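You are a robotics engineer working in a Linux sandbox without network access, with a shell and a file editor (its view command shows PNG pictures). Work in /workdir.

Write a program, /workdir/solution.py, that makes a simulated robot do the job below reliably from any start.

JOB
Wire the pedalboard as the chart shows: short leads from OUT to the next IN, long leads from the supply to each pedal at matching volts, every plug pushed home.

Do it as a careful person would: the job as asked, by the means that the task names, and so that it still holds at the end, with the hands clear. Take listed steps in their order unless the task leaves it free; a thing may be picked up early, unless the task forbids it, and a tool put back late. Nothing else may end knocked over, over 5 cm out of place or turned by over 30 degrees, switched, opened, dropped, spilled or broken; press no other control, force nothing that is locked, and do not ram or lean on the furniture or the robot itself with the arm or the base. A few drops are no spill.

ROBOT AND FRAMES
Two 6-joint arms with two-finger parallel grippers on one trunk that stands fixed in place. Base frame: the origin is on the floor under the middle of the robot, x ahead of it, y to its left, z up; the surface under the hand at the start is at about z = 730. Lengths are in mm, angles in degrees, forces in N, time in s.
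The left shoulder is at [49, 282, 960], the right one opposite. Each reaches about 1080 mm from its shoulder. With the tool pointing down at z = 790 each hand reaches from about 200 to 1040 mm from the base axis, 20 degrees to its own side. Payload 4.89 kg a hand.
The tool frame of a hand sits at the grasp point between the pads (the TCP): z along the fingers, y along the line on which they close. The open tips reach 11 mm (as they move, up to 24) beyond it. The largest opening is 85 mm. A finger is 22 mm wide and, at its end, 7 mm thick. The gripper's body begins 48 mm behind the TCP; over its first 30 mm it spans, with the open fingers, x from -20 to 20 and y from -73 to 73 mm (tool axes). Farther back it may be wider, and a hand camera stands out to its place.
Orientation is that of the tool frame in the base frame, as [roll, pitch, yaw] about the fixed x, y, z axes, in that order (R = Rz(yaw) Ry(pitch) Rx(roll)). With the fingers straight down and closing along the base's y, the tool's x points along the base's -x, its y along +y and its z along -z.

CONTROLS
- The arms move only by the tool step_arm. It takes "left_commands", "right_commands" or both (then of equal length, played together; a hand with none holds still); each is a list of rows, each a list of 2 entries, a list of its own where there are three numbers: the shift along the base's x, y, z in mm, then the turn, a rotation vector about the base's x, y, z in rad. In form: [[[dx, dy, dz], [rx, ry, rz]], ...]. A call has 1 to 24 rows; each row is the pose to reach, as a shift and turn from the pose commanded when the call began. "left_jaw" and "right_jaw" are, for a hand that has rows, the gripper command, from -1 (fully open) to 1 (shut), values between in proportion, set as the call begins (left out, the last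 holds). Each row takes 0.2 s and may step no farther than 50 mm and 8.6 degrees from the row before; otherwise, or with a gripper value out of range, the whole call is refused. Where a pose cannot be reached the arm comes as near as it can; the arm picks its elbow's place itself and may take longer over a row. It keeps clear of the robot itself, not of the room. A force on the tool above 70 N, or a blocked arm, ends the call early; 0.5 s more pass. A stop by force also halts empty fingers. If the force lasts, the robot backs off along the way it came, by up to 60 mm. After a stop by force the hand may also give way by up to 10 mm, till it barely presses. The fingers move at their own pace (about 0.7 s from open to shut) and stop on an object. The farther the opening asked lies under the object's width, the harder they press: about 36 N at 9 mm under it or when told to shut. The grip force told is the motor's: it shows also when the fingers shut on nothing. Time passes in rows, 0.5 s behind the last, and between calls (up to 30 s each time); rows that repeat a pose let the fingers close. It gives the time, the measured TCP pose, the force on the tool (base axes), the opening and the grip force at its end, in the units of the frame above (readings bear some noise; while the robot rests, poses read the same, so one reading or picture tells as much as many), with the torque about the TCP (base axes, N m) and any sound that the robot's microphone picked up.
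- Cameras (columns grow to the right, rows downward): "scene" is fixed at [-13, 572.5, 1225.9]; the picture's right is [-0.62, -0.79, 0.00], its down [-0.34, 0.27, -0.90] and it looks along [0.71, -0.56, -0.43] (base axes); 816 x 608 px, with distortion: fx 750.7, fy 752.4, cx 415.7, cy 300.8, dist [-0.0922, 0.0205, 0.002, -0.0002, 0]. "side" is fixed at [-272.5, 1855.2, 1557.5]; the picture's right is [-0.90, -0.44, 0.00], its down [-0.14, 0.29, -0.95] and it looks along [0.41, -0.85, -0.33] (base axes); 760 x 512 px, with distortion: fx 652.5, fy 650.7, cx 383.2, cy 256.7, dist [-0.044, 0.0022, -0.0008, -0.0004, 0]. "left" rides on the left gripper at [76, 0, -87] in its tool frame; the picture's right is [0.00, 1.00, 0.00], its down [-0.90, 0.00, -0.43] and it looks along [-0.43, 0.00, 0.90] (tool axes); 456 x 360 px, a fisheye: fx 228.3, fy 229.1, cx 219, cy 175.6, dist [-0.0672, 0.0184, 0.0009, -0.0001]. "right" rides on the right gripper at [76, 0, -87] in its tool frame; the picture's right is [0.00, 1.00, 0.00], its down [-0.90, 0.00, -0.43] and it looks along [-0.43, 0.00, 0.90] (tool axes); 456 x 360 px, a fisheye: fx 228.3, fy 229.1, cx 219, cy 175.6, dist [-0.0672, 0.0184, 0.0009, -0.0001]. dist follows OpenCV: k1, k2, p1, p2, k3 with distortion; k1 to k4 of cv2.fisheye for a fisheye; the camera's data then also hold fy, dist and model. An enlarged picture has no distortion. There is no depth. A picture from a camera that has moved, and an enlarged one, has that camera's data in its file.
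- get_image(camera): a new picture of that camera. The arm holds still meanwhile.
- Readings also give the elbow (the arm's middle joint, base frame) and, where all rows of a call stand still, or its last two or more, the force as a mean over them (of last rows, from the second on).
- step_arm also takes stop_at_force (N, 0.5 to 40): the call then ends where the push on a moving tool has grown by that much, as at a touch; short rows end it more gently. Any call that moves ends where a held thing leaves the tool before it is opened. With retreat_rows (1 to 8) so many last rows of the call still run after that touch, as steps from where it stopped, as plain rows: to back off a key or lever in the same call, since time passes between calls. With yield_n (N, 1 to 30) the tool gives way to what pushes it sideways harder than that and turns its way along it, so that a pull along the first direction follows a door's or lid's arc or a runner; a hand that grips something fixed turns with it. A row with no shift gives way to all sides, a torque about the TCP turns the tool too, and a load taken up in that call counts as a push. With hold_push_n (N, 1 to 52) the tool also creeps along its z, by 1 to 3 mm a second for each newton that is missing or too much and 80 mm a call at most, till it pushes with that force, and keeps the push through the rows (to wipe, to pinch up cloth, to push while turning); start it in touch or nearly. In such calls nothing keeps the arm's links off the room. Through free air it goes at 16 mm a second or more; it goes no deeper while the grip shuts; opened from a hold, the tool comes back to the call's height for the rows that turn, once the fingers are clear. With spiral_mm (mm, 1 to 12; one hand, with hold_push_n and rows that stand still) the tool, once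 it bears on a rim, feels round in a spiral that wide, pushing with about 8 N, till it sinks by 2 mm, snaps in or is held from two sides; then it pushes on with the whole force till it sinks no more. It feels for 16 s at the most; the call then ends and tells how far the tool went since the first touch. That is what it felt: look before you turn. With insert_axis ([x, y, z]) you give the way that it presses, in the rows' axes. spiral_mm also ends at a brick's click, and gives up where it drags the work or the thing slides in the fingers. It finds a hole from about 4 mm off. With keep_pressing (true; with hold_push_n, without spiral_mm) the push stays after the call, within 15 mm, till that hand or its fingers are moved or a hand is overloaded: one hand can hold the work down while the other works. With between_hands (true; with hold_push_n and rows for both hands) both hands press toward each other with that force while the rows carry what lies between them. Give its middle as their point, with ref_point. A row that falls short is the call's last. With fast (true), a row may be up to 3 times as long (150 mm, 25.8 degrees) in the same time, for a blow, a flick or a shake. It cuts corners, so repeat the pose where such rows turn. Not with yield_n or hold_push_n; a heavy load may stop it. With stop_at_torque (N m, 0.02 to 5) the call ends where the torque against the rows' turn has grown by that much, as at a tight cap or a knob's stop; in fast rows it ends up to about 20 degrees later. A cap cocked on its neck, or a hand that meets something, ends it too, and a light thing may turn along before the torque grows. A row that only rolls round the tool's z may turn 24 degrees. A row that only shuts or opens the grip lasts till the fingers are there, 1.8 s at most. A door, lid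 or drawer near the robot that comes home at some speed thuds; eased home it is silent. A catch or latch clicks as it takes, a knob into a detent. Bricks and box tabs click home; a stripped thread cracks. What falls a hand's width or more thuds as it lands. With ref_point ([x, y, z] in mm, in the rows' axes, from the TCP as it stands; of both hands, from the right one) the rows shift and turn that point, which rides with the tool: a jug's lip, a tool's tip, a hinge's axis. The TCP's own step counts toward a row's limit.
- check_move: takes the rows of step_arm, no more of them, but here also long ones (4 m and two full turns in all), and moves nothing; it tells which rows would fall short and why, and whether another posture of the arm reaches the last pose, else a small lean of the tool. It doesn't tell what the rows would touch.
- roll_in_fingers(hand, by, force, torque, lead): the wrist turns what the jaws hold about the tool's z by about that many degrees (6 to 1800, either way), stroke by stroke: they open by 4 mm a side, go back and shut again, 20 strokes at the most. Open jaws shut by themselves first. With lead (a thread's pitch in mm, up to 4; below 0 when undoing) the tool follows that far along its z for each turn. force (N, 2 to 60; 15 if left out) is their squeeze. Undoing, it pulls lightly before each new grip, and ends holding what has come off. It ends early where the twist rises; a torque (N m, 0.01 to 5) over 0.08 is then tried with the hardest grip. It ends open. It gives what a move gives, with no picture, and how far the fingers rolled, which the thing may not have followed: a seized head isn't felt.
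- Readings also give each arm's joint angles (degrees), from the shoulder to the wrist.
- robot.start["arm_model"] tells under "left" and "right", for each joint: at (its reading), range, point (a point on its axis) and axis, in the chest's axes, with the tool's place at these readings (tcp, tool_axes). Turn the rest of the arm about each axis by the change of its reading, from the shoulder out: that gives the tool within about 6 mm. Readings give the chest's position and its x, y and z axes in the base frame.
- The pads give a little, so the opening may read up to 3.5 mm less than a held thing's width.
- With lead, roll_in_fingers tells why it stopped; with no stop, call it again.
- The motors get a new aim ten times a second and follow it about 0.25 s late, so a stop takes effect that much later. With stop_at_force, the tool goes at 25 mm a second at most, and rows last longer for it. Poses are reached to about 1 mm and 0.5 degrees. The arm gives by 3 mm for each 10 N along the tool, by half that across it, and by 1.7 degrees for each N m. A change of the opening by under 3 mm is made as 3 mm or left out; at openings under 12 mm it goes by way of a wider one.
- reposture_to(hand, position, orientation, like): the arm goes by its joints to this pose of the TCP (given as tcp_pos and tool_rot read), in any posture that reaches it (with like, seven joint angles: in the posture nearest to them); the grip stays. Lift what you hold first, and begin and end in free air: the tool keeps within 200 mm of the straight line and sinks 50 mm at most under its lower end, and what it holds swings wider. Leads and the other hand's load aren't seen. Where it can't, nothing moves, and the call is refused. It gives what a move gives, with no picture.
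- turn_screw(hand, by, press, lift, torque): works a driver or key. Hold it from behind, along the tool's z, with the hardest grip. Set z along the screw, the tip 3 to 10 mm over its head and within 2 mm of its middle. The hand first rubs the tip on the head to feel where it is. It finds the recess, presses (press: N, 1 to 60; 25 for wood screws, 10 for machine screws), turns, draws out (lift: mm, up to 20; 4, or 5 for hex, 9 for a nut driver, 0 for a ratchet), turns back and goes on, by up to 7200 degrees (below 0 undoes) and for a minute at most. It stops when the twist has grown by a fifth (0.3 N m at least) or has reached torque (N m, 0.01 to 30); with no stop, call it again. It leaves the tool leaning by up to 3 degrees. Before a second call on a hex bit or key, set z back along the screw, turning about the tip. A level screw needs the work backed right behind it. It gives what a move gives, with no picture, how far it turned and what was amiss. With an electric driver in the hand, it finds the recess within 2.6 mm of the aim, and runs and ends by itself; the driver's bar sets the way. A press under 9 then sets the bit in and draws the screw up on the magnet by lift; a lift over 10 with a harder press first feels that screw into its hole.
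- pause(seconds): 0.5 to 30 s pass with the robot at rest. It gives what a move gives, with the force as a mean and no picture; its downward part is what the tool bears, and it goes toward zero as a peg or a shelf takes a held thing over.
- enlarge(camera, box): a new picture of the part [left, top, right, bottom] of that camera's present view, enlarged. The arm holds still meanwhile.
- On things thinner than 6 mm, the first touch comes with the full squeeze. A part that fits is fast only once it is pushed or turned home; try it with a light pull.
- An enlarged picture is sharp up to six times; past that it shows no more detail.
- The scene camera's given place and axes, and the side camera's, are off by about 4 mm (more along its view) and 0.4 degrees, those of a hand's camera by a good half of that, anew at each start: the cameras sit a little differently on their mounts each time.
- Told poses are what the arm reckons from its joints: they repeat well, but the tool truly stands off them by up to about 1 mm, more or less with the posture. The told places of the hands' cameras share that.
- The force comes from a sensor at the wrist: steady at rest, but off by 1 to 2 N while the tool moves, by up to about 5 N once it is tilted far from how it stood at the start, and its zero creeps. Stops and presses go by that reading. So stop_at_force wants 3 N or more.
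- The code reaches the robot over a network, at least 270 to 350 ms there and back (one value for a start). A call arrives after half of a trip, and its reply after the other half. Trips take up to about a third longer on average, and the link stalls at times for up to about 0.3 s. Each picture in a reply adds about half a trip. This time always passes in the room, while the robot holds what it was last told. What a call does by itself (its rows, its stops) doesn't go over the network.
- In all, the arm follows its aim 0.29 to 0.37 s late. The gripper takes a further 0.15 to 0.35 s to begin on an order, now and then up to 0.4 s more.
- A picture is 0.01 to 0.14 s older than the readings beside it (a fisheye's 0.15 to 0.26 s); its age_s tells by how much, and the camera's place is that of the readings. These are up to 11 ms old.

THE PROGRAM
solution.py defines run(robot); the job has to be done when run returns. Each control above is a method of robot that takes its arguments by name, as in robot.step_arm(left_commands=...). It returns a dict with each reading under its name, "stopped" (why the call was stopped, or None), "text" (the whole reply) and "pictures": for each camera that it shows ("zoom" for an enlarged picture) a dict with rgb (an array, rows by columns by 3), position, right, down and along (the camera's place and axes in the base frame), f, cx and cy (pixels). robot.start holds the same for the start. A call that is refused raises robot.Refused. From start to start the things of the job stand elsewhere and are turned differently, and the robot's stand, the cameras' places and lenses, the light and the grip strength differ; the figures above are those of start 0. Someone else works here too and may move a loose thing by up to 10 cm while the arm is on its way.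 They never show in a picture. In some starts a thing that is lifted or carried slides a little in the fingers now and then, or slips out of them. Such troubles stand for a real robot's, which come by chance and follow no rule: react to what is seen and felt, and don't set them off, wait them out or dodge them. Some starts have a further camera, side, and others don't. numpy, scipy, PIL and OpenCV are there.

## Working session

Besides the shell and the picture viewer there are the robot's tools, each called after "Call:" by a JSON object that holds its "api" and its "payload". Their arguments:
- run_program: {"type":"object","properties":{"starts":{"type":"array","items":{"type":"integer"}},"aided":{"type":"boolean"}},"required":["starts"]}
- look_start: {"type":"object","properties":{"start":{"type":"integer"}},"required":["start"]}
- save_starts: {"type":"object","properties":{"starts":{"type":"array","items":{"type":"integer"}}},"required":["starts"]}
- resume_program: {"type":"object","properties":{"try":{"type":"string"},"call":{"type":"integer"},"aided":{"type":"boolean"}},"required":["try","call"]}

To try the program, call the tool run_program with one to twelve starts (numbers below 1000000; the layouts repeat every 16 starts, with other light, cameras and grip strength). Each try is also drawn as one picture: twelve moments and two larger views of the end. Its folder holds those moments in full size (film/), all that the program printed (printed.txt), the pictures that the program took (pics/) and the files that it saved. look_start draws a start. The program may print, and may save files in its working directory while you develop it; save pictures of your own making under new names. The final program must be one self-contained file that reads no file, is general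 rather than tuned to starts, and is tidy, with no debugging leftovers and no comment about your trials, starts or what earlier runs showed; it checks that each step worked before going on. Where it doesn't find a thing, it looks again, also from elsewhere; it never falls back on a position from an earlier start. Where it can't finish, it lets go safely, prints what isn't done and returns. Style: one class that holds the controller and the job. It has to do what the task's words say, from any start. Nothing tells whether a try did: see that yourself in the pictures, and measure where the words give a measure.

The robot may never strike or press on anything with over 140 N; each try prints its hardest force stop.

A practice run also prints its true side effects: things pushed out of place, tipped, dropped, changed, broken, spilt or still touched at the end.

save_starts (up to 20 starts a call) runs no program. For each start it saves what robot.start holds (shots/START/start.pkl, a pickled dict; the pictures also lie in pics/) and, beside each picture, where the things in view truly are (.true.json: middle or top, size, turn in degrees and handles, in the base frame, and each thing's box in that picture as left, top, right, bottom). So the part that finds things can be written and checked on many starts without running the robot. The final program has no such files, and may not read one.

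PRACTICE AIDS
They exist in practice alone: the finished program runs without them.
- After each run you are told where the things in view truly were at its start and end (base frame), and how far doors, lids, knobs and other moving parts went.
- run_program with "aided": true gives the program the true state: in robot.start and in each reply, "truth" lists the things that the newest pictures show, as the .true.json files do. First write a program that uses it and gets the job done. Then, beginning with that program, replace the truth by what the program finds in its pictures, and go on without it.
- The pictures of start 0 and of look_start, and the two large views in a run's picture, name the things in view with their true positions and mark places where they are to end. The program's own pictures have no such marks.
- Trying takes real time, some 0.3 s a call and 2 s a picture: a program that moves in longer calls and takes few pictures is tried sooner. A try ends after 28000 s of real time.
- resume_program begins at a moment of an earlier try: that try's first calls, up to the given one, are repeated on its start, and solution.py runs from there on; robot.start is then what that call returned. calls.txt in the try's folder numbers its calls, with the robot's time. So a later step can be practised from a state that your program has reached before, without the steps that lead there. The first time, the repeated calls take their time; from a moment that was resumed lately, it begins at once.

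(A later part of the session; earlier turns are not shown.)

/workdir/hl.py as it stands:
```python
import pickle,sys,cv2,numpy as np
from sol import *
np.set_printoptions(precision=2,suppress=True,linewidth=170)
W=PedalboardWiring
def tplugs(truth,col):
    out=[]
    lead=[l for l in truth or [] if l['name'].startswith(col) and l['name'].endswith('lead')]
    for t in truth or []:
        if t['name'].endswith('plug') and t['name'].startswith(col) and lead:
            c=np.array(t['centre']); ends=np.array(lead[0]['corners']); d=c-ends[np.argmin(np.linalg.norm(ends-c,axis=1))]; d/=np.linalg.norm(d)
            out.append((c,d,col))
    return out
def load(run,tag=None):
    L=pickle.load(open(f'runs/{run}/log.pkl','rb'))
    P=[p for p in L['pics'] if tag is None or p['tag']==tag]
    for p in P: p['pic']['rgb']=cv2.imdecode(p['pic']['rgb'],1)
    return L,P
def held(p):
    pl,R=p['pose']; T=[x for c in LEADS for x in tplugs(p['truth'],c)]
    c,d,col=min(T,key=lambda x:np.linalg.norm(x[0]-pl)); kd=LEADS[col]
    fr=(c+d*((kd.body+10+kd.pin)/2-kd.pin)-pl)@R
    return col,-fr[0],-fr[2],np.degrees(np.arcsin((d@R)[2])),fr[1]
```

```bash
cd /workdir; sed -n 690,1046p sol.py
```

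```text
        def cost(target):
            if lever < STIFF:
                rest = target + self.turn(swing)[:2, :2] @ (end - place)
            else:
                rest = target + (end - target) * min(1.0, lever / np.linalg.norm(end - target))
            beyond = sum(max(0.0, abs(self.board[0] - OPEN_TABLE - x) - span) for x, span in ((rest[0], 40.0),
                                                                                            (target[0], 80.0)))
            return 500.0 * self.crowding(rest, colour) + 0.4 * np.linalg.norm(rest - goal) + 3.0 * beyond

        return min((self.within_tether(colour, place + length * self.turn(way)[:2, 0], lever)
                    for length in (50.0, 90.0, 130.0, 170.0) for way in range(60, 301, 20)), key=cost)

    def pull(self, colour, plug, side, spot, end, goal):
        """Take a lead by a spot of its cable, and draw its end into the open."""
        place, heading = spot
        lever, swing = np.linalg.norm(end - place), 0.0
        if plug is not None and lever < STIFF:
            swing = side * np.clip(170.0 - (side * plug.heading + 90.0) % 360.0, -80.0, 80.0)
        target = self.plan_pull(colour, place, end, swing, goal)
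        yaw = self.wrap(2.0 * heading + swing) / 2.0 - swing / 2.0
        hand = self.choose_hand([(*place, self.table + TIPS, yaw), (*target, self.table + TIPS, yaw + swing)])
        if hand is None or not self.pinch(hand, colour, place, yaw):
            self.missed.append(place)
            return
        self.missed.clear()
        start, floor = self.state(hand), self.touch[hand] + TIPS
        path = [(*start[:2], floor + 7.0, start[3])]
        if plug is not None and self.covered(plug):
            slid = self.within_tether(colour, start[:2] - 45.0 * self.turn(plug.heading)[:2, 0], lever)
            if self.has_room(colour, slid, start[3], PINCH):
                path.append((*slid, floor + 7.0, start[3]))
        path += [(*path[-1][:2], floor + 30.0, start[3]), (*target, floor + 30.0, start[3] + swing)]
        self.move({hand: path}, step=5.0, stop_at_force=7)
        self.put_down(hand, PINCH)

    def sweep(self, colour, wanted):
        """Rake a cable away from the board with shut fingers, set down behind it or on it."""
        places = (np.array([min(x + 20.0, self.board[0] - 19.0), y]) for (x, y), _ in self.cable_spots(colour, wanted))
        place = next((place for place in places
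                      if all(self.has_room(colour, place - [way, 0.0], 0.0, 0.0) for way in (0.0, 40.0, 80.0))), None)
        hand = None if place is None else self.choose_hand([(*place, self.table + TIPS)])
        if hand is None or not self.send(hand, np.array([*place, self.table + HOVER]), 0.0):
            return
        floor = self.touch[hand] + TIPS
        self.move({hand: [(*place, floor + 65.0)]}, rest=3)
        self.move({hand: [(*place, floor + 0.7)]}, step=2.5, stop_at_force=4)
        height = self.state(hand)[2]
        if height < floor + 16.0:
            self.move({hand: [(place[0] - 80.0, place[1], max(height - 0.5, floor + 0.7))]}, step=5.0, stop_at_force=15)
        self.move({hand: [self.lifted(hand, HOVER)]})

    def lay_better(self, colour, plug, side, goal, attempt):
        """Work an end that can't be taken, or that doesn't show, into the open; each attempt in another way."""
        cells = np.argwhere(cv2.GaussianBlur(self.layers[colour], (0, 0), 1.5) > 0.5) + self.board + MAP_CORNER
        if len(cells) == 0:
            return
        if plug is None:
            end = wanted = cells[np.argmax(side * cells[:, 1] + cells[:, 0])]
        else:
            behind = LEADS[colour].body / 2 + SLEEVE + (18.0, 18.0, 45.0, 80.0)[attempt % 4]
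            end, wanted = plug.place, plug.place - behind * self.turn(plug.heading)[:2, 0]
        spot = self.pinch_spot(colour, wanted)
        far = spot is None or np.linalg.norm(spot[0] - wanted) > 60.0
        if far and end[0] > self.board[0] - 65.0 and (spot is None or attempt % 2 == 0):
            self.sweep(colour, wanted)
        elif spot is not None:
            self.pull(colour, plug, side, spot, end, goal)

    def hemmed_in(self, plug):
        """Whether a plug lies where the cables of the seated plugs are going to hang."""
        ahead, across = plug.place - self.board
        return -330.0 < across < 200.0 and ahead > (-135.0 if abs(across) < 140.0 else -90.0)

    def clear_front(self):
        """While nothing is plugged in yet, draw the long leads' plugs away from the sockets."""
        tried = []
        for _ in range(2 * ATTEMPTS):
            self.survey()
            ends = [(plug, np.copysign(1.0, plug.place[1] - self.middle(colour)[1]))
                    for colour, kind in LEADS.items() if kind is POWER for plug in self.loose_plugs(colour)[:2]]
            ends = [(plug, side) for plug, side in ends
                    if self.hemmed_in(plug) and tried.count((plug.colour, side)) < 4]
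            if not ends:
                return
            plug, side = min(ends, key=lambda end: end[0].place[0])
            goal = np.array([self.board[0] - OPEN_TABLE, plug.place[1]])
            self.lay_better(plug.colour, plug, side, goal, tried.count((plug.colour, side)))
            tried.append((plug.colour, side))

    def choose_hand(self, path, unit=None):
        """The nearer of the hands that can follow a path and have seen the unit; None if neither."""
        nearer = "left" if np.mean([state[1] for state in path]) > 0.0 else "right"
        return next((hand for hand in (nearer, OTHER[nearer])
                     if (unit is None or unit in self.units[hand]) and self.reaches(hand, path)), None)

    # --------------------------------------------------------------- plugging in

    def edge_strength(self, picture, height, lane, table_side):
        """Along a held plug, how clearly two lanes on it give way to the table (1 ahead, -1 behind)."""
        lanes = [self.grid([ALONG[0], side * lane[0], height], [ALONG[1] - ALONG[0], 0, 0],
                           [0, side * (lane[1] - lane[0]) / 4, 0], (len(ALONG), 5)) for side in (-1, 1)]
        colours = self.sample(picture, np.concatenate(lanes, 1))[0].mean(1)
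        change = np.linalg.norm(gaussian_filter1d(np.log(colours + 8.0), 4.0, axis=0, order=1), axis=1)
        table = np.median(picture["rgb"][:60], (0, 1))
        red, blue, light = self.tint(gaussian_filter1d(colours, 3.0, axis=0), table)
        bare = np.roll(self.ramp(np.hypot(red, blue), 0.3, 0.18) * self.ramp(light, -1.3, -0.9), -11 * table_side)
        return gaussian_filter1d(np.tanh(14.0 * change) * (0.35 + 0.65 * bare), 3.0)

    def measure_hold(self, pictures, kind, rise):
        """How a plug sits in the fingers, from pictures in the hand's axes and its rise at the grip.

        Fits the sleeve's end, the body's two ends and the tip to the edges that most pictures share.
        Gives the body's front ahead of and above the TCP, and the plug's pitch.
        """
        half, eye = kind.width / 2, pictures[0]["position"]
        edges = [(0.6 - kind.body - SLEEVE, -1.2, (kind.cable_radius + 0.05, 2.65), -1, 0.5),
                 (2.3 - kind.body, -half, (4.2, half - 1.2), -1, 0.7),
                 (-0.6, half, (kind.pin_radius + 0.6, half - 1.6), 1, 1.0),
                 (kind.pin + 2.0 * kind.pin_radius - 3.6, 0.0, (0.0, 0.9), 1, 1.0)]
        front, pitch = np.meshgrid(np.arange(4.0, 30.0, 0.1), np.arange(-25.0, 25.1, 0.5))
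        cos, sin = np.cos(np.radians(pitch)), np.sin(np.radians(pitch))
        height, score = rise - front * sin, -0.0006 * pitch ** 2
        for along, above, lane, table_side, weight in edges:
            x, z = front + along * cos + above * sin, height - along * sin + above * cos
            seen_at = eye[0] + (x - eye[0]) * (rise + above - eye[2]) / (z - eye[2])
            strengths = [self.edge_strength(picture, rise + above, lane, table_side) for picture in pictures]
            score += weight * np.interp(seen_at, ALONG, np.median(strengths, 0))
        best = np.unravel_index(score.argmax(), score.shape)
        return SimpleNamespace(front=front[best], rise=height[best], pitch=pitch[best], score=score[best])

    def staging(self, colour, socket, side):
        """Where a held plug is measured over the table, turned the way its cable hangs easily."""
        x, y, _ = self.socket_place(socket)
        tight = LEADS[colour] is PATCH and self.anchor(colour) is not None
        place = self.within_tether(colour, [x - 130.0, y + (55.0 * side if tight else 0.0)])
        return np.array([*place, self.table + CARRY, 50.0 * side, 0.0])

    def carry(self, hand, colour, path):
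        """Move a held plug, slowly and feeling for a snag once anything is plugged in."""
        firm = POWER not in [LEADS[seated] for seated in self.seated.values()]
        guard = {"step": 10.0, "stop_at_force": 12 if firm else 7} if self.seated else {"step": 20.0}
        return all(self.move({hand: [state]}, **guard) and self.holds(hand, LEADS[colour]) for state in path)

    def present(self, hand, colour, staging, rise):
        """Measure the held plug over three spots of the table; None if it sits badly in the fingers."""
        position, view = self.mount[hand]
        camera, pictures = {"position": position * [-1, 1, -1], "view": view * [-1, 1, -1]}, []
        for shift in ((-6.0, 0.0), (6.0, np.copysign(22.0, -staging[3])), (20.0, 0.0)):
            if not self.carry(hand, colour, [staging + [*shift, 0.0, 0.0, 0.0]]):
                return None
            place, axes = self.pose(hand)
            pictures.append({**self.look(hand, place + axes @ [-3.0, 0.0, -rise], 66), **camera})
        hold = self.measure_hold(pictures, LEADS[colour], rise)
        room = hold.front - 11.0 - 18.0 * np.tan(np.radians(max(0.0, -hold.pitch)))
        return hold if room > 0.5 and abs(hold.pitch) < 20.0 and hold.score > 0.7 else None

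    def insert(self, hand, colour, socket, hold):
        """Feel the pin into the socket and push the plug home. Draws back if that fails."""
        kind, mouth = LEADS[colour], self.socket_place(socket, hand)
        home = mouth - self.turn(0.0, -hold.pitch) @ [hold.front, 0.0, hold.rise]

        def at(depth, lift, shift=0.0):
            return np.array([home[0] - kind.pin + depth, home[1] + shift, home[2] + lift, 0.0, -hold.pitch])

        def depth():
            return self.state(hand)[0] - home[0] + kind.pin

        if not self.carry(hand, colour, [at(-10.0, self.state(hand)[2] - home[2]), at(-6.0, 0.0)]):
            return False
        self.snapped, rim, lift = False, None, 0.0
        for up, shift in PROBES:
            if rim is not None:
                self.move({hand: [self.state(hand) - [5.0, 0, 0, 0, 0], at(rim - 4.0, lift + up, shift)]}, step=4.0)
            blocked = not self.move({hand: [at(9.0, lift + up, shift)]}, step=1.5, stop_at_force=15)
            if not blocked or depth() > (3.0 if rim is None else rim + 3.0):
                if self.push_home(hand, kind):
                    return True
                break
            if rim is None:
                # The camera leaves open where on its line of sight the tip is; the touch tells.
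                rim = depth()
                lift = np.clip(-rim, -6.0, 6.0)
        self.move({hand: [self.state(hand) - [depth() + 12.0, 0.0, 0.0, 0.0, 0.0]]}, step=4.0)
        return False

    def push_home(self, hand, kind):
        """Push a held plug along its socket, then ease off; whether it snapped in."""
        for force in (kind.push, kind.push + 10.0):
            self.stay(hand, 14, hold_push_n=force, insert_axis=[1, 0, 0])
            if self.snapped:
                break
        self.stay(hand, 9, hold_push_n=2, insert_axis=[1, 0, 0])
        return self.snapped

    def take(self, colour, socket, side, attempt):
        """Pick up a lead's end, or else lay it better. Gives the hand and the plug's rise, or None."""
        kind, staging = LEADS[colour], self.staging(colour, socket, side)
        plug = self.find_end(colour, side)
        hand = None
        if plug is not None and self.lies_free(plug, side):
            mouth = self.socket_place(socket)
            hand = self.choose_hand([self.grip_state(plug, self.table + TIPS), staging, mouth + [-15.0, 0.0, 18.0]],
                                    socket[0])
        if hand is not None:
            plug = self.look_closely(hand, plug)
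            if plug is None:
                return None
            if self.lies_free(plug, side):
                rise = self.grasp(hand, plug)
                if rise is not None:
                    return hand, rise
        goal = staging[:2] if kind is PATCH else np.array([self.board[0] - OPEN_TABLE, staging[1] + 60.0 * side])
        self.lay_better(colour, plug, side, goal, attempt)
        return None

    def try_plug(self, colour, socket, side, attempt):
        """One attempt at taking a lead's end to a socket."""
        taken = self.take(colour, socket, side, attempt)
        if taken is None:
            return False
        hand, rise = taken
        kind, staging = LEADS[colour], self.staging(colour, socket, side)
        lifted = self.lifted(hand, CARRY)
        out = self.within_tether(colour, [min(lifted[0], staging[0] + 30.0), lifted[1]])
        if self.carry(hand, colour, [lifted, (*out, *lifted[2:])] if out[0] < lifted[0] - 10.0 else [lifted]):
            for _ in range(2):
                hold = self.present(hand, colour, staging, rise)
                if hold is None:
                    break
                if self.insert(hand, colour, socket, hold):
                    self.let_go(hand, max(kind.width + 5.0, self.gap(hand) + 3.5))
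                    self.seated[socket] = colour
                    return True
                self.carry(hand, colour, [self.lifted(hand, CARRY)])
        self.lay_down(hand, kind)
        return False

    # ------------------------------------------------------------------ checking

    def inspect(self, hand, socket, kind):
        """How far a socket's plug stands out, by the outline of its sleeve and shoulders; None if none shows."""
        mouth = self.socket_place(socket, hand)
        self.send(hand, np.array([mouth[0] + 42.0, mouth[1], self.table + HOVER]))
        picture = self.look(hand, mouth - [kind.body + 8.0, 0.0, 0.0], 48)
        cell, most = 0.2, kind.pin * 0.7
        along, across = np.arange(-SLEEVE - 4.0, 6.0, cell), np.arange(-10.0, 10.1, cell)
        half = np.interp(along, [-SLEEVE, 0.1 - SLEEVE, 0.0, 0.6, 2.0],
                         [kind.cable_radius, 2.8, 4.0, kind.width / 2 - 0.8, kind.width / 2])
        pattern = (np.abs(across) < half[:, None]).astype(np.float32)
        corner = mouth + [along[0] - kind.body - most + 0.9, across[0] - 3.0, 0.0]
        shape = np.add(pattern.shape, np.round(np.array([most + 3.0, 6.0]) / cell).astype(int))
        image = np.log(self.sample(picture, self.grid(corner, [cell, 0, 0], [0, cell, 0], shape))[0] + 8.0)
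        image -= np.median(image, (0, 1))
        colour = np.median(image[-30:, 52:78], (0, 1))
        likeness = np.clip(image @ colour / (colour @ colour + 0.01), -0.2, 1.0)
        outlines = [gaussian_filter(shade, 1.5) - gaussian_filter(shade, 5.0) for shade in (likeness, pattern)]
        match = cv2.matchTemplate(*outlines, cv2.TM_CCOEFF_NORMED).max(1)
        return most - cell * match.argmax() if match.max() > 0.4 else None

    def push_again(self, hand, socket, colour, shortfall):
        """Take hold of a plug in its socket and push it home; one that is jammed is taken out."""
        kind, mouth = LEADS[colour], self.socket_place(socket, hand)
        grip = mouth + [-shortfall - GRIP_BEHIND_FRONT, 0.0, TIPS - 3.0]
        self.move({hand: [(*grip[:2], self.table + HOVER), grip + [0.0, 0.0, 25.0]]}, kind.width + 5.0, rest=4)
        self.move({hand: [grip]}, step=3.0, stop_at_force=6)
        self.stay(hand, 5, 0.0)
        held, self.snapped = self.holds(hand, kind), False
        if held and not self.push_home(hand, kind) and shortfall > JAMMED:
            self.move({hand: [self.state(hand) - [kind.pin + 8.0, 0.0, 0.0, 0.0, 0.0]]}, step=3.0)
            self.carry(hand, colour, [self.lifted(hand, CARRY)])
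            self.lay_down(hand, kind)
            return False
        self.let_go(hand, max(kind.width + 5.0, self.gap(hand) + 3.5))
        return held

    def check(self, colour, socket):
        """Look at a socket, and by feel settle what doesn't show as home. Whether its plug is home now."""
        y = self.socket_place(socket)[1]
        hand = max((hand for hand in SIDE if socket[0] in self.units[hand]), key=lambda hand: SIDE[hand] * y)
        shortfall = self.inspect(hand, socket, LEADS[colour])
        if shortfall is None:
            home = socket in self.seated and self.push_again(hand, socket, colour, 0.0)
        else:
            home = shortfall < HOME or self.push_again(hand, socket, colour, shortfall)
        self.seated.pop(socket, None)
        if home:
            self.seated[socket] = colour
        return home

    # ------------------------------------------------------------------- the job

    def get_ready(self):
        """Calibrate, and find the board, the table's height and every socket. Says what is missing."""
        if not self.find_board():
            return "the pedalboard was not found"
        if not (self.calibrate_cameras() or self.calibrate_cameras()):
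            return "the hand cameras could not be calibrated"
        self.survey()
        if not all(self.feel_table(hand) for hand in SIDE):
            return "the table was not felt"
        self.table = np.mean(list(self.touch.values()))
        for hand in 2 * list(SIDE):
            self.measure_sockets(hand)
        seen = [(unit, place) for units in self.units.values() for unit, place in units.items()]
        if {unit for unit, _ in seen} != set(UNITS):
            return "not every socket was found"
        self.board = np.mean([place - [0.0, UNITS[unit][0]] for unit, place in seen], 0)
        return None

    def order_across(self, step):
        return self.socket_place(step[1])[1]

    def plan(self):
        """Every (lead, socket, side of the lead) in order: the short leads, the supply, the pedals."""
        middle = {colour: self.middle(colour) for colour in LEADS}
        short = sorted((colour for colour in LEADS if LEADS[colour] is PATCH), key=lambda colour: -middle[colour][1])
        long = sorted((colour for colour in LEADS if LEADS[colour] is POWER), key=lambda colour: -middle[colour][0])
        steps = [(colour, socket, side) for colour, run in zip(short, SHORT_RUNS) for socket, side in zip(run, (1, -1))]
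        steps += [(colour, supply, -1) for colour, (supply, _) in zip(long, LONG_RUNS)]
        pedals = [(colour, pedal, 1) for colour, (_, pedal) in zip(long, LONG_RUNS)]
        return steps + sorted(pedals, key=self.order_across)

    def wire(self):
        """Do the whole job; gives a list of what isn't done."""
        trouble = self.get_ready()
        if trouble:
            return [trouble]
        self.clear_front()
        steps = self.plan()
        for _ in range(ROUNDS):
            for colour, socket, side in steps:
                if socket not in self.seated:
                    any(self.try_plug(colour, socket, side, attempt) for attempt in range(ATTEMPTS))
            undone = [(colour, socket) for colour, socket, _ in sorted(steps, key=self.order_across)
                      if not self.check(colour, socket)]
            if not undone:
                break
        return [f"the {colour} lead is not home in {' '.join(socket)}" for colour, socket in undone]

    def finish(self):
        """Put down what a hand still holds, and take both hands clear."""
        for hand in SIDE:
            if self.holds(hand, PATCH) or self.holds(hand, POWER):
                self.lay_down(hand, PATCH)
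        self.move({hand: [self.lifted(hand, HOVER), self.parked(hand)] for hand in SIDE})


def run(robot):
    job = PedalboardWiring(robot)
    try:
        troubles = job.wire()
    except robot.Refused as refusal:
        troubles = [f"the wiring was broken off, as a move was refused ({refusal})"]
    job.finish()
    for trouble in troubles:
        print("Not done:", trouble)
```

```bash
cd /workdir; cat dev.py; cat ov.py; cat show.py; cat top.py; cat mkres.py; cat crop.py; cat endv.py
```

```text
# ---- development harness
import pickle,time,traceback
def _log(*a):
    with open('log.txt','a') as f: print(*a,file=f)
def _fmt(v):
    if isinstance(v,SimpleNamespace): return '{'+' '.join(f'{k}={_fmt(x)}' for k,x in vars(v).items())+'}' if not hasattr(v,'cable') else 'kind'
    if isinstance(v,np.ndarray): return '['+','.join('%.1f'%x for x in v.ravel()[:6])+']'
    if isinstance(v,(float,np.floating)): return '%.2f'%v
    if isinstance(v,(list,tuple)): return '('+','.join(_fmt(x) for x in v)+')'
    if isinstance(v,dict): return 'pic' if 'rgb' in v else '{'+' '.join(f'{_fmt(k)}:{_fmt(x)}' for k,x in v.items())+'}'
    return str(v)
class _Spy:
    def __init__(s,r): s.r=r; s.start=r.start; s.truth=r.start.get('truth'); s.Refused=r.Refused; s.n=0; s.stack=[]; s.pics=[]; s.t=0; s.holds=[]
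    def __getattr__(s,n):
        def f(**k):
            o=getattr(s.r,n)(**k); s.n+=1
            if o.get('truth'): s.truth=o['truth']
            if n=='step_arm':
                s.t=o['time_s']
                for h in SIDE:
                    if h+'_commands' in k:
                        ex={a:b for a,b in o.items() if a=='heard' or 'since the first' in a and h in a}
                        _log('      #%d'%s.n,s.stack[-1] if s.stack else '',h[0],o[h+'_tcp_pos'],o[h+'_tool_rot'],'F',o[h+'_force'],'gap',o[h+'_finger_gap'],'gf',o[h+'_gripper_force'],{a:b for a,b in k.items() if 'commands' not in a and 'jaw' not in a and 'axis' not in a} or '',('STOP '+o['stopped'][:90]) if o['stopped'] else '',ex or '')
            if n=='check_move' and any('fall short' in a for a in o): _log('      check',o['text'][:200])
            return o
        return f
def _tplugs(truth,col):
    out=[]
    lead=[l for l in truth or [] if l['name'].startswith(col) and l['name'].endswith('lead')]
    for t in truth or []:
        if t['name'].endswith('plug') and t['name'].startswith(col) and lead:
            c=np.array(t['centre']); ends=np.array(lead[0]['corners']); d=c-ends[np.argmin(np.linalg.norm(ends-c,axis=1))]; d/=np.linalg.norm(d)
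            out.append((c,d))
    return out
def _trace(name):
    f=getattr(PedalboardWiring,name)
    def g(s,*a,**k):
        r=s.robot; r.stack.append(name); n=r.n
        if name=='try_plug': _log('TRY',_fmt(a),'call',n,'t',r.t)
        if name=='present': r.hand=a[0]
        try: o=f(s,*a,**k)
        finally: r.stack.pop()
        extra=''
        if name=='measure_hold': r.holds.append(dict(n=r.n,rise=a[2],width=a[1].width,out=vars(o)))
        if name=='measure_hold' and r.truth:
            p,R=s.pose(r.hand); T=[x for c in LEADS for x in _tplugs(r.truth,c)]
            if T:
                c,d=min(T,key=lambda x:np.linalg.norm(x[0]-p)); kd=a[1]; fr=(c+d*((kd.body+10+kd.pin)/2-kd.pin)-p)@R
                extra='TRUE front %.1f rise %.1f pitch %.1f'%(-fr[0],-fr[2],np.degrees(np.arcsin((d@R)[2])))
        _log('  '*len(r.stack)+name,_fmt(a),'->',_fmt(o),'#%d'%r.n,extra)
        return o
    setattr(PedalboardWiring,name,g)
for _n in 'try_plug find_end look_closely lies_free grasp lay_down lay_better pull sweep plan_pull clear_front choose_hand measure_hold present insert push_home inspect pinch push_again check take get_ready plan feel_table match_sockets find_board calibrate_cameras'.split():
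    if hasattr(PedalboardWiring,_n): _trace(_n)
_look=PedalboardWiring.look
def _look2(s,hand,*a):
    p=_look(s,hand,*a); r=s.robot; tag=r.stack[-1] if r.stack else ''
    q=dict(p,rgb=cv2.imencode('.jpg',p['rgb'],[1,97])[1])
    r.pics.append(dict(n=r.n,tag=tag,cam=hand,pic=q,truth=r.truth if tag not in('find_end','clear_front') else None,pose=s.pose(hand),seated=dict(s.seated)))
    return p
PedalboardWiring.look=_look2
_run=run
def run(robot):
    r=_Spy(robot); t=time.time(); keep=[]
    init=PedalboardWiring.__init__
    def init2(s,x): init(s,x); keep.append(s)
    PedalboardWiring.__init__=init2
    try: _run(r)
    finally:
        w=keep[0]; _log('END real %.0f sim %.0f'%(time.time()-t,r.t),'board',_fmt(w.board),w.seated)
        pickle.dump(dict(pics=r.pics,holds=r.holds,board=w.board,units=w.units,touch=w.touch,table=w.table,mount=w.mount),open('log.pkl','wb'))
import sys,re,pickle,glob,numpy as np
# overview of a batch: ov.py 014
for d in sorted(glob.glob(f'runs/{sys.argv[1]}*')):
    try: T=open(d+'/log.txt').read()
    except Exception: print(d,'no log'); continue
    cur=[]; seq=[('clear','0',cur)]
    for l in T.splitlines():
        t=l.strip()
        if t.startswith('#'):
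            if cur is not None and ' insert ' in t and "'stop_at_force': 15" in t and 'STOP' in t: cur.append('b')
            if cur is not None and re.search("'stop_at_force': (7|8|12)",t) and 'STOP' in t: cur.append('S')
            continue
        m=re.match(r'TRY \((\w+),\((\w+),([^)]+)\).*call (\d+)',t)
        if m: cur=[]; seq.append((m[1][0]+':'+m[2][:2]+m[3].replace(' V',''),m[4],cur)); continue
        n=t.split(' ')[0]
        if n=='inspect': cur=None
        if n=='check' and '-> False' in t: seq.append(('MISSING'+t.split('(')[2].split(')')[0]+'@'+t.split('#')[-1].strip(),'',[]))
        if n=='push_again': seq.append(('AGAIN'+t.split('(')[2].split(')')[0]+t.split(',')[-1].split(')')[0].rjust(5)+'@'+t.split('#')[-1].strip(),'',[]))
        if cur is None: continue
        if n=='pull': cur.append('P')
        if n=='sweep': cur.append('W')
        if n=='lay_down': cur.append('L')
        if '-> None' in t and n in('find_end','look_closely','grasp','present','choose_hand'): cur.append({'find_end':'F','look_closely':'C','grasp':'G','present':'M','choose_hand':'H'}[n])
        if '-> False' in t and n in('insert','lies_free','pinch'): cur.append({'insert':'I','lies_free':'N','pinch':'x'}[n])
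    end=[l for l in T.splitlines() if l.startswith('END')]
    print(d[5:],end[0][:24] if end else 'RUNNING',open(d+'/printed.txt').read().strip()[-200:] if glob.glob(d+'/printed.txt') else '')
    print('   ',' '.join(a+(f'[{"".join(c)}@{b}]' if c and set(c)!={'b'} else '('+''.join(c)+')' if c else '') for a,b,c in seq))
import sys,re,glob
d=glob.glob(f'runs/{sys.argv[1]}*')[0]; a,b=int(sys.argv[2]),int(sys.argv[3]); 
for l in open(d+'/log.txt'):
    m=re.search(r'#(\d+)',l) or re.search(r'call (\d+)',l)
    if m and a<=int(m[1])<=b:
        t=l.strip()
        if t.startswith('#'):
            if re.match(r'#\d+ (find_end|look_closely|inspect)',t): continue
            t=re.sub(r'STOP stopped in row (\d+).*',r'STOP\1',t); t=t.replace("'stop_at_force'",'saf').replace("'hold_push_n'",'hp').replace(', ',' ').replace('gap ','g')
            t=re.sub(r'\] \[(\S+) (\S+) (\S+)\]',lambda m:'] p%.0f y%.0f'%(-float(m[2]),(float(m[3]))%360-180),t,count=1)
        else:
            t=re.sub(r'colour=|heading=|score=|place=|pic,kind,','',t)
            if re.match('lies_free|look_closely|insert|grasp|present|choose_hand|try_plug|take',t): t=t.split(' ')[0]+' ->'+t.split('->')[1]
        print(t[:150])
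# top views from the survey pictures nearest to some calls: top.py run call call ...
from hl import *
import glob
run=glob.glob(f'runs/{sys.argv[1]}*')[0][5:]; L=pickle.load(open(f'runs/{run}/log.pkl','rb')); w=W.__new__(W)
S=[p for p in L['pics'] if p['tag'] in('find_end','plan','clear_front')]; out=[]; face,mid=L['board']
X0,Y0,NX,NY=face+70,mid+400,400,860
for n in map(int,sys.argv[2:]):
    i=next(i for i,p in enumerate(S) if p['n']>n); i-=i%4
    pts=w.grid([X0,Y0,L['table']+5],[-1,0,0],[0,-1,0],(NX,NY)); im=np.zeros((NX,NY,3),np.float32); q=np.full((NX,NY),1e9)
    for p in S[i:i+4]:
        pic=dict(p['pic'],rgb=cv2.imdecode(p['pic']['rgb'],1)); c,seen=w.sample(pic,pts); d=np.linalg.norm(pts-pic['position'],axis=-1)
        x,y,z=np.moveaxis((pts-pic['position'])@pic['view'].T,-1,0); d+=500*~((y<0.1*z)|((abs(x)<0.26*z)&(y<0.5*z)))
        b=seen&(d<q); im[b]=c[b]; q[b]=d[b]
    im=im.astype(np.uint8)[...,::-1].copy(); cv2.putText(im,str(S[i]['n']),(5,20),0,0.7,(0,255,0),2)
    for y in range(int(Y0)//100*100,int(Y0)-NY,-100): cv2.putText(im,str(y),(int(Y0-y)-12,NX-4),0,0.4,(0,255,0)); cv2.line(im,(int(Y0-y),NX-22),(int(Y0-y),NX-16),(0,255,0))
    for x in range(int(X0)//100*100,int(X0)-NX,-100): cv2.putText(im,'-'+str(x),(0,int(X0-x)+4),0,0.4,(0,255,0))
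    out.append(im)
if len(out)%2 and len(out)>1: out.append(out[0]*0)
im=out[0] if len(out)==1 else np.vstack([np.hstack(out[i:i+2]) for i in range(0,len(out),2)])
cv2.imwrite('v/top.png',im if len(out)==1 else cv2.resize(im,None,fx=0.85,fy=0.85,interpolation=cv2.INTER_AREA))
# mkres.py run call "code using s" -> solution.py that restores the job's state and runs the code
import sys,pickle,glob,re,numpy as np
d=glob.glob(f'runs/{sys.argv[1]}*')[0]; n=int(sys.argv[2]); L=pickle.load(open(d+'/log.pkl','rb'))
seated=[p for p in L['pics'] if p['n']>n][0]['seated']
st=dict(board=L['board'],units=L['units'],touch=L['touch'],table=L['table'],mount=L['mount'],seated=seated)
code=f'''
import base64
_ST=pickle.loads(base64.b64decode({__import__("base64").b64encode(pickle.dumps(st))!r}))
def _wire(s):
    for k,v in _ST.items(): setattr(s,k,v)
    {sys.argv[3]}
    return []
PedalboardWiring.wire=_wire
_run2=run
def run(robot):
    robot.start['pictures']={{h:robot.get_image(camera=h)['pictures'][h] for h in SIDE}}
    _run2(robot)
'''
open('solution.py','w').write(open('sol.py').read()+open('dev.py').read()+code)
# top-view crops of close pictures: crop.py run:call:x:y ...
from hl import *
import glob
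w=W.__new__(W); ims=[]; cache={}
for a in sys.argv[1:]:
    r,n,x,y=a.split(':'); run=glob.glob(f'runs/{r}*')[0][5:]; n=int(n); x=float(x); y=float(y)
    if run not in cache: cache[run]=pickle.load(open(f'runs/{run}/log.pkl','rb'))
    L=cache[run]; p=[p for p in L['pics'] if p['n']<=n][-1]; pic=dict(p['pic'],rgb=cv2.imdecode(p['pic']['rgb'],1))
    c=0.4; pts=w.grid([x+72,y+72,L['table']+6.5],[-c,0,0],[0,-c,0],(360,360))
    im=np.clip(w.sample(pic,pts)[0],0,255).astype(np.uint8)[...,::-1].copy()
    cv2.drawMarker(im,(180,180),(0,255,0),0,10); cv2.putText(im,f"{run[-2:]} #{p['n']} {p['tag']}",(5,18),0,0.55,(0,255,0),2); ims.append(im)
    for t in p['truth'] or []:
        if t['name'].endswith('plug') and np.hypot(t['centre'][0]-x,t['centre'][1]-y)<30: print(a,t['name'],t['centre'],t['yaw'],t['tilt'],t['foot_top_z'])
while len(ims)%4: ims.append(ims[0]*0)
cv2.imwrite('v/a.png',np.vstack([np.hstack(ims[i:i+4]) for i in range(0,len(ims),4)]))
# mosaic of the last inspection pictures: endv.py run ...
from hl import *
import glob
w=W.__new__(W); out=[]
for a in sys.argv[1:]:
    L=pickle.load(open(glob.glob(f'runs/{a}*')[0]+'/log.pkl','rb')); face,mid=L['board']
    S=[p for p in L['pics'] if p['tag']=='inspect'][-10:]
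    pts=w.grid([face+15,mid+190,L['table']+38],[-0.7,0,0],[0,-0.7,0],(190,760)); im=np.zeros((190,760,3),np.float32); q=np.full((190,760),1e9)
    for p in S:
        pic=dict(p['pic'],rgb=cv2.imdecode(p['pic']['rgb'],1)); c,seen=w.sample(pic,pts); d=np.linalg.norm(pts-pic['position'],axis=-1)
        b=seen&(d<q); im[b]=c[b]; q[b]=d[b]
    im=im.astype(np.uint8)[...,::-1].copy(); cv2.putText(im,a[-4:],(5,180),0,0.6,(0,255,0),2); out.append(im)
if len(out)%2: out.append(out[0]*0)
cv2.imwrite('v/a.png',np.vstack([np.hstack(out[i:i+2]) for i in range(0,len(out),2)]))
```

```bash
cd /workdir; python3 ov.py 018; ls runs | tail -14
```

```text
018_start1008 END real 661 sim 854 boa 
    clear[WPPP@0] r:DROUT r:CHIN p:CHOUT[NW@174] p:CHOUT p:DEIN w:PO9 b:PO12 y:PO18 y:DE18 w:CH9 b:DR12 AGAINDELAY,IN 0.80@417
018_start1010 END real 784 sim 961 boa 
    clear[PWPP@0] r:DROUT[NP@122] r:DROUT(bb) r:CHIN p:CHOUT[GP@198] p:CHOUT p:DEIN w:PO9 y:PO12 b:PO18 b:DE18 w:CH9 y:DR12 AGAINCHORUS,OUT 4.00@458 AGAINCHORUS,9 V 2.20@468
018_start1012 END real 810 sim 941 boa 
    clear[WPP@0] r:DROUT r:CHIN[IML@130] r:CHIN p:CHOUT p:DEIN w:PO9 y:PO12 b:PO18 b:DE18[GSP@325] b:DE18 w:CH9 y:DR12 AGAINPOWER,18 V 0.00@447
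018_start1013 END real 1164 sim 1506 b 
    clear[PW@0] r:DROUT r:CHIN p:CHOUT[NxP@142] p:CHOUT[NxP@151] p:CHOUT[NxP@160] p:CHOUT[NxP@169] p:CHOUT[NxP@178] p:CHOUT[NxP@187] p:CHOUT[NxP@196] p:CHOUT[NxP@205] p:DEIN[NW@214] p:DEIN[GP@227] p:DEIN y:PO9 w:PO12 b:PO18 b:DE18 y:CH9 w:DR12 MISSINGCHORUS,OUT@451 p:CHOUT[NP@459] p:CHOUT[NSP@487] p:CHOUT[NSP@513] p:CHOUT[NSP@529] p:CHOUT[NP@545] p:CHOUT[NSP@562] p:CHOUT[NP@579] p:CHOUT[NSP@607] AGAINPOWER,12 V 1.00@647 MISSINGCHORUS,OUT@656 p:CHOUT[NSP@664] p:CHOUT[NSP@691] p:CHOUT[NSP@718] p:CHOUT[SML@745] p:CHOUT AGAINPOWER,12 V 2.80@802 AGAINDELAY,IN 0.80@817
018_start1015 END real 1437 sim 2046 b Not done: the black lead is not home in POWER 9 V
    clear[WPWP@0] r:DROUT[NP@117] r:DROUT r:CHIN p:CHOUT p:DEIN b:PO9 w:PO12 y:PO18 y:DE18 b:CH9[GP@344] b:CH9[NSP@374] b:CH9[NSP@390] b:CH9[GP@407] b:CH9[NW@432] b:CH9[NxP@445] b:CH9[NW@459] b:CH9[NxP@472] w:DR12 AGAINPOWER,18 V 2.80@523 AGAINPOWER,9 V 0.00@532 MISSINGPOWER,9 V@532 AGAINDELAY,18 V 0.00@539 MISSINGDELAY,18 V@539 MISSINGCHORUS,9 V@546 b:PO9[NW@552] b:PO9[NxP@565] b:PO9[NW@579] b:PO9[NP@592] b:PO9[GxP@609] b:PO9[NP@652] b:PO9[NxP@687] b:PO9[NxP@711] y:DE18 b:CH9[NxP@763] b:CH9[NP@788] b:CH9 MISSINGPOWER,9 V@858 b:PO9[FW@873] b:PO9[FxP@896] b:PO9[FW@915] b:PO9[FxP@938] b:PO9[FW@957] b:PO9[FxP@980] b:PO9[FW@999] b:PO9[FxP@1022] MISSINGPOWER,9 V@1048
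018_start1016 END real 607 sim 806 boa 
    clear r:DROUT[NW@57] r:DROUT r:CHIN p:CHOUT p:DEIN[GP@150] p:DEIN[GP@175] p:DEIN b:PO9 w:PO12 y:PO18 y:DE18 b:CH9 w:DR12
018_start1018 END real 583 sim 757 boa 
    clear[PW@0] r:DROUT r:CHIN p:CHOUT p:DEIN(b) w:PO9 y:PO12 b:PO18 b:DE18 w:CH9 y:DR12 AGAINPOWER,18 V 0.80@364
018_start1019 END real 613 sim 842 boa 
    clear[P@0] r:DROUT[ML@74] r:DROUT r:CHIN p:CHOUT[NxP@150] p:CHOUT[NxP@159] p:CHOUT[NW@168] p:CHOUT p:DEIN b:PO9 w:PO12 y:PO18 y:DE18 b:CH9 w:DR12
018_start1020 END real 706 sim 911 boa 
    clear[PxPP@0] r:DROUT r:CHIN p:CHOUT p:DEIN w:PO9(b) y:PO12 b:PO18[SL@258] b:PO18[bIML@275] b:PO18 b:DE18 w:CH9 y:DR12
018_start1021 END real 818 sim 1034 bo 
    clear[PWPWPWP@0] r:DROUT r:CHIN[NP@202] r:CHIN p:CHOUT[NSP@245] p:CHOUT p:DEIN b:PO9[NW@314] b:PO9 y:PO12 w:PO18 w:DE18[NP@405] w:DE18 b:CH9 y:DR12
018_start1022 END real 730 sim 956 boa 
    clear[PWP@0] r:DROUT r:CHIN p:CHOUT[NW@160] p:CHOUT[GP@173] p:CHOUT p:DEIN y:PO9 b:PO12 w:PO18 w:DE18[GP@330] w:DE18 y:CH9 b:DR12 AGAINDRIVE,OUT 0.80@462
018_start1037 END real 779 sim 998 boa 
    clear[PWPWWP@0] r:DROUT[NP@149] r:DROUT r:CHIN[GP@196] r:CHIN p:CHOUT p:DEIN w:PO9[GP@300] w:PO9 y:PO12 b:PO18 b:DE18 w:CH9 y:DR12
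016_start69
017_start61
018_start1008
018_start1010
018_start1012
018_start1013
018_start1015
018_start1016
018_start1018
018_start1019
018_start1020
018_start1021
018_start1022
018_start1037
```

```bash
cd /workdir; python3 top.py 018_start1015 60 117 300 344; cp v/top.png v/top1.png; python3 top.py 018_start1010 60 300 400 440
```

```text
Traceback (most recent call last):
  File "/workdir/top.py", line 8, in <module>
    i=next(i for i,p in enumerate(S) if p['n']>n); i-=i%4
StopIteration
```

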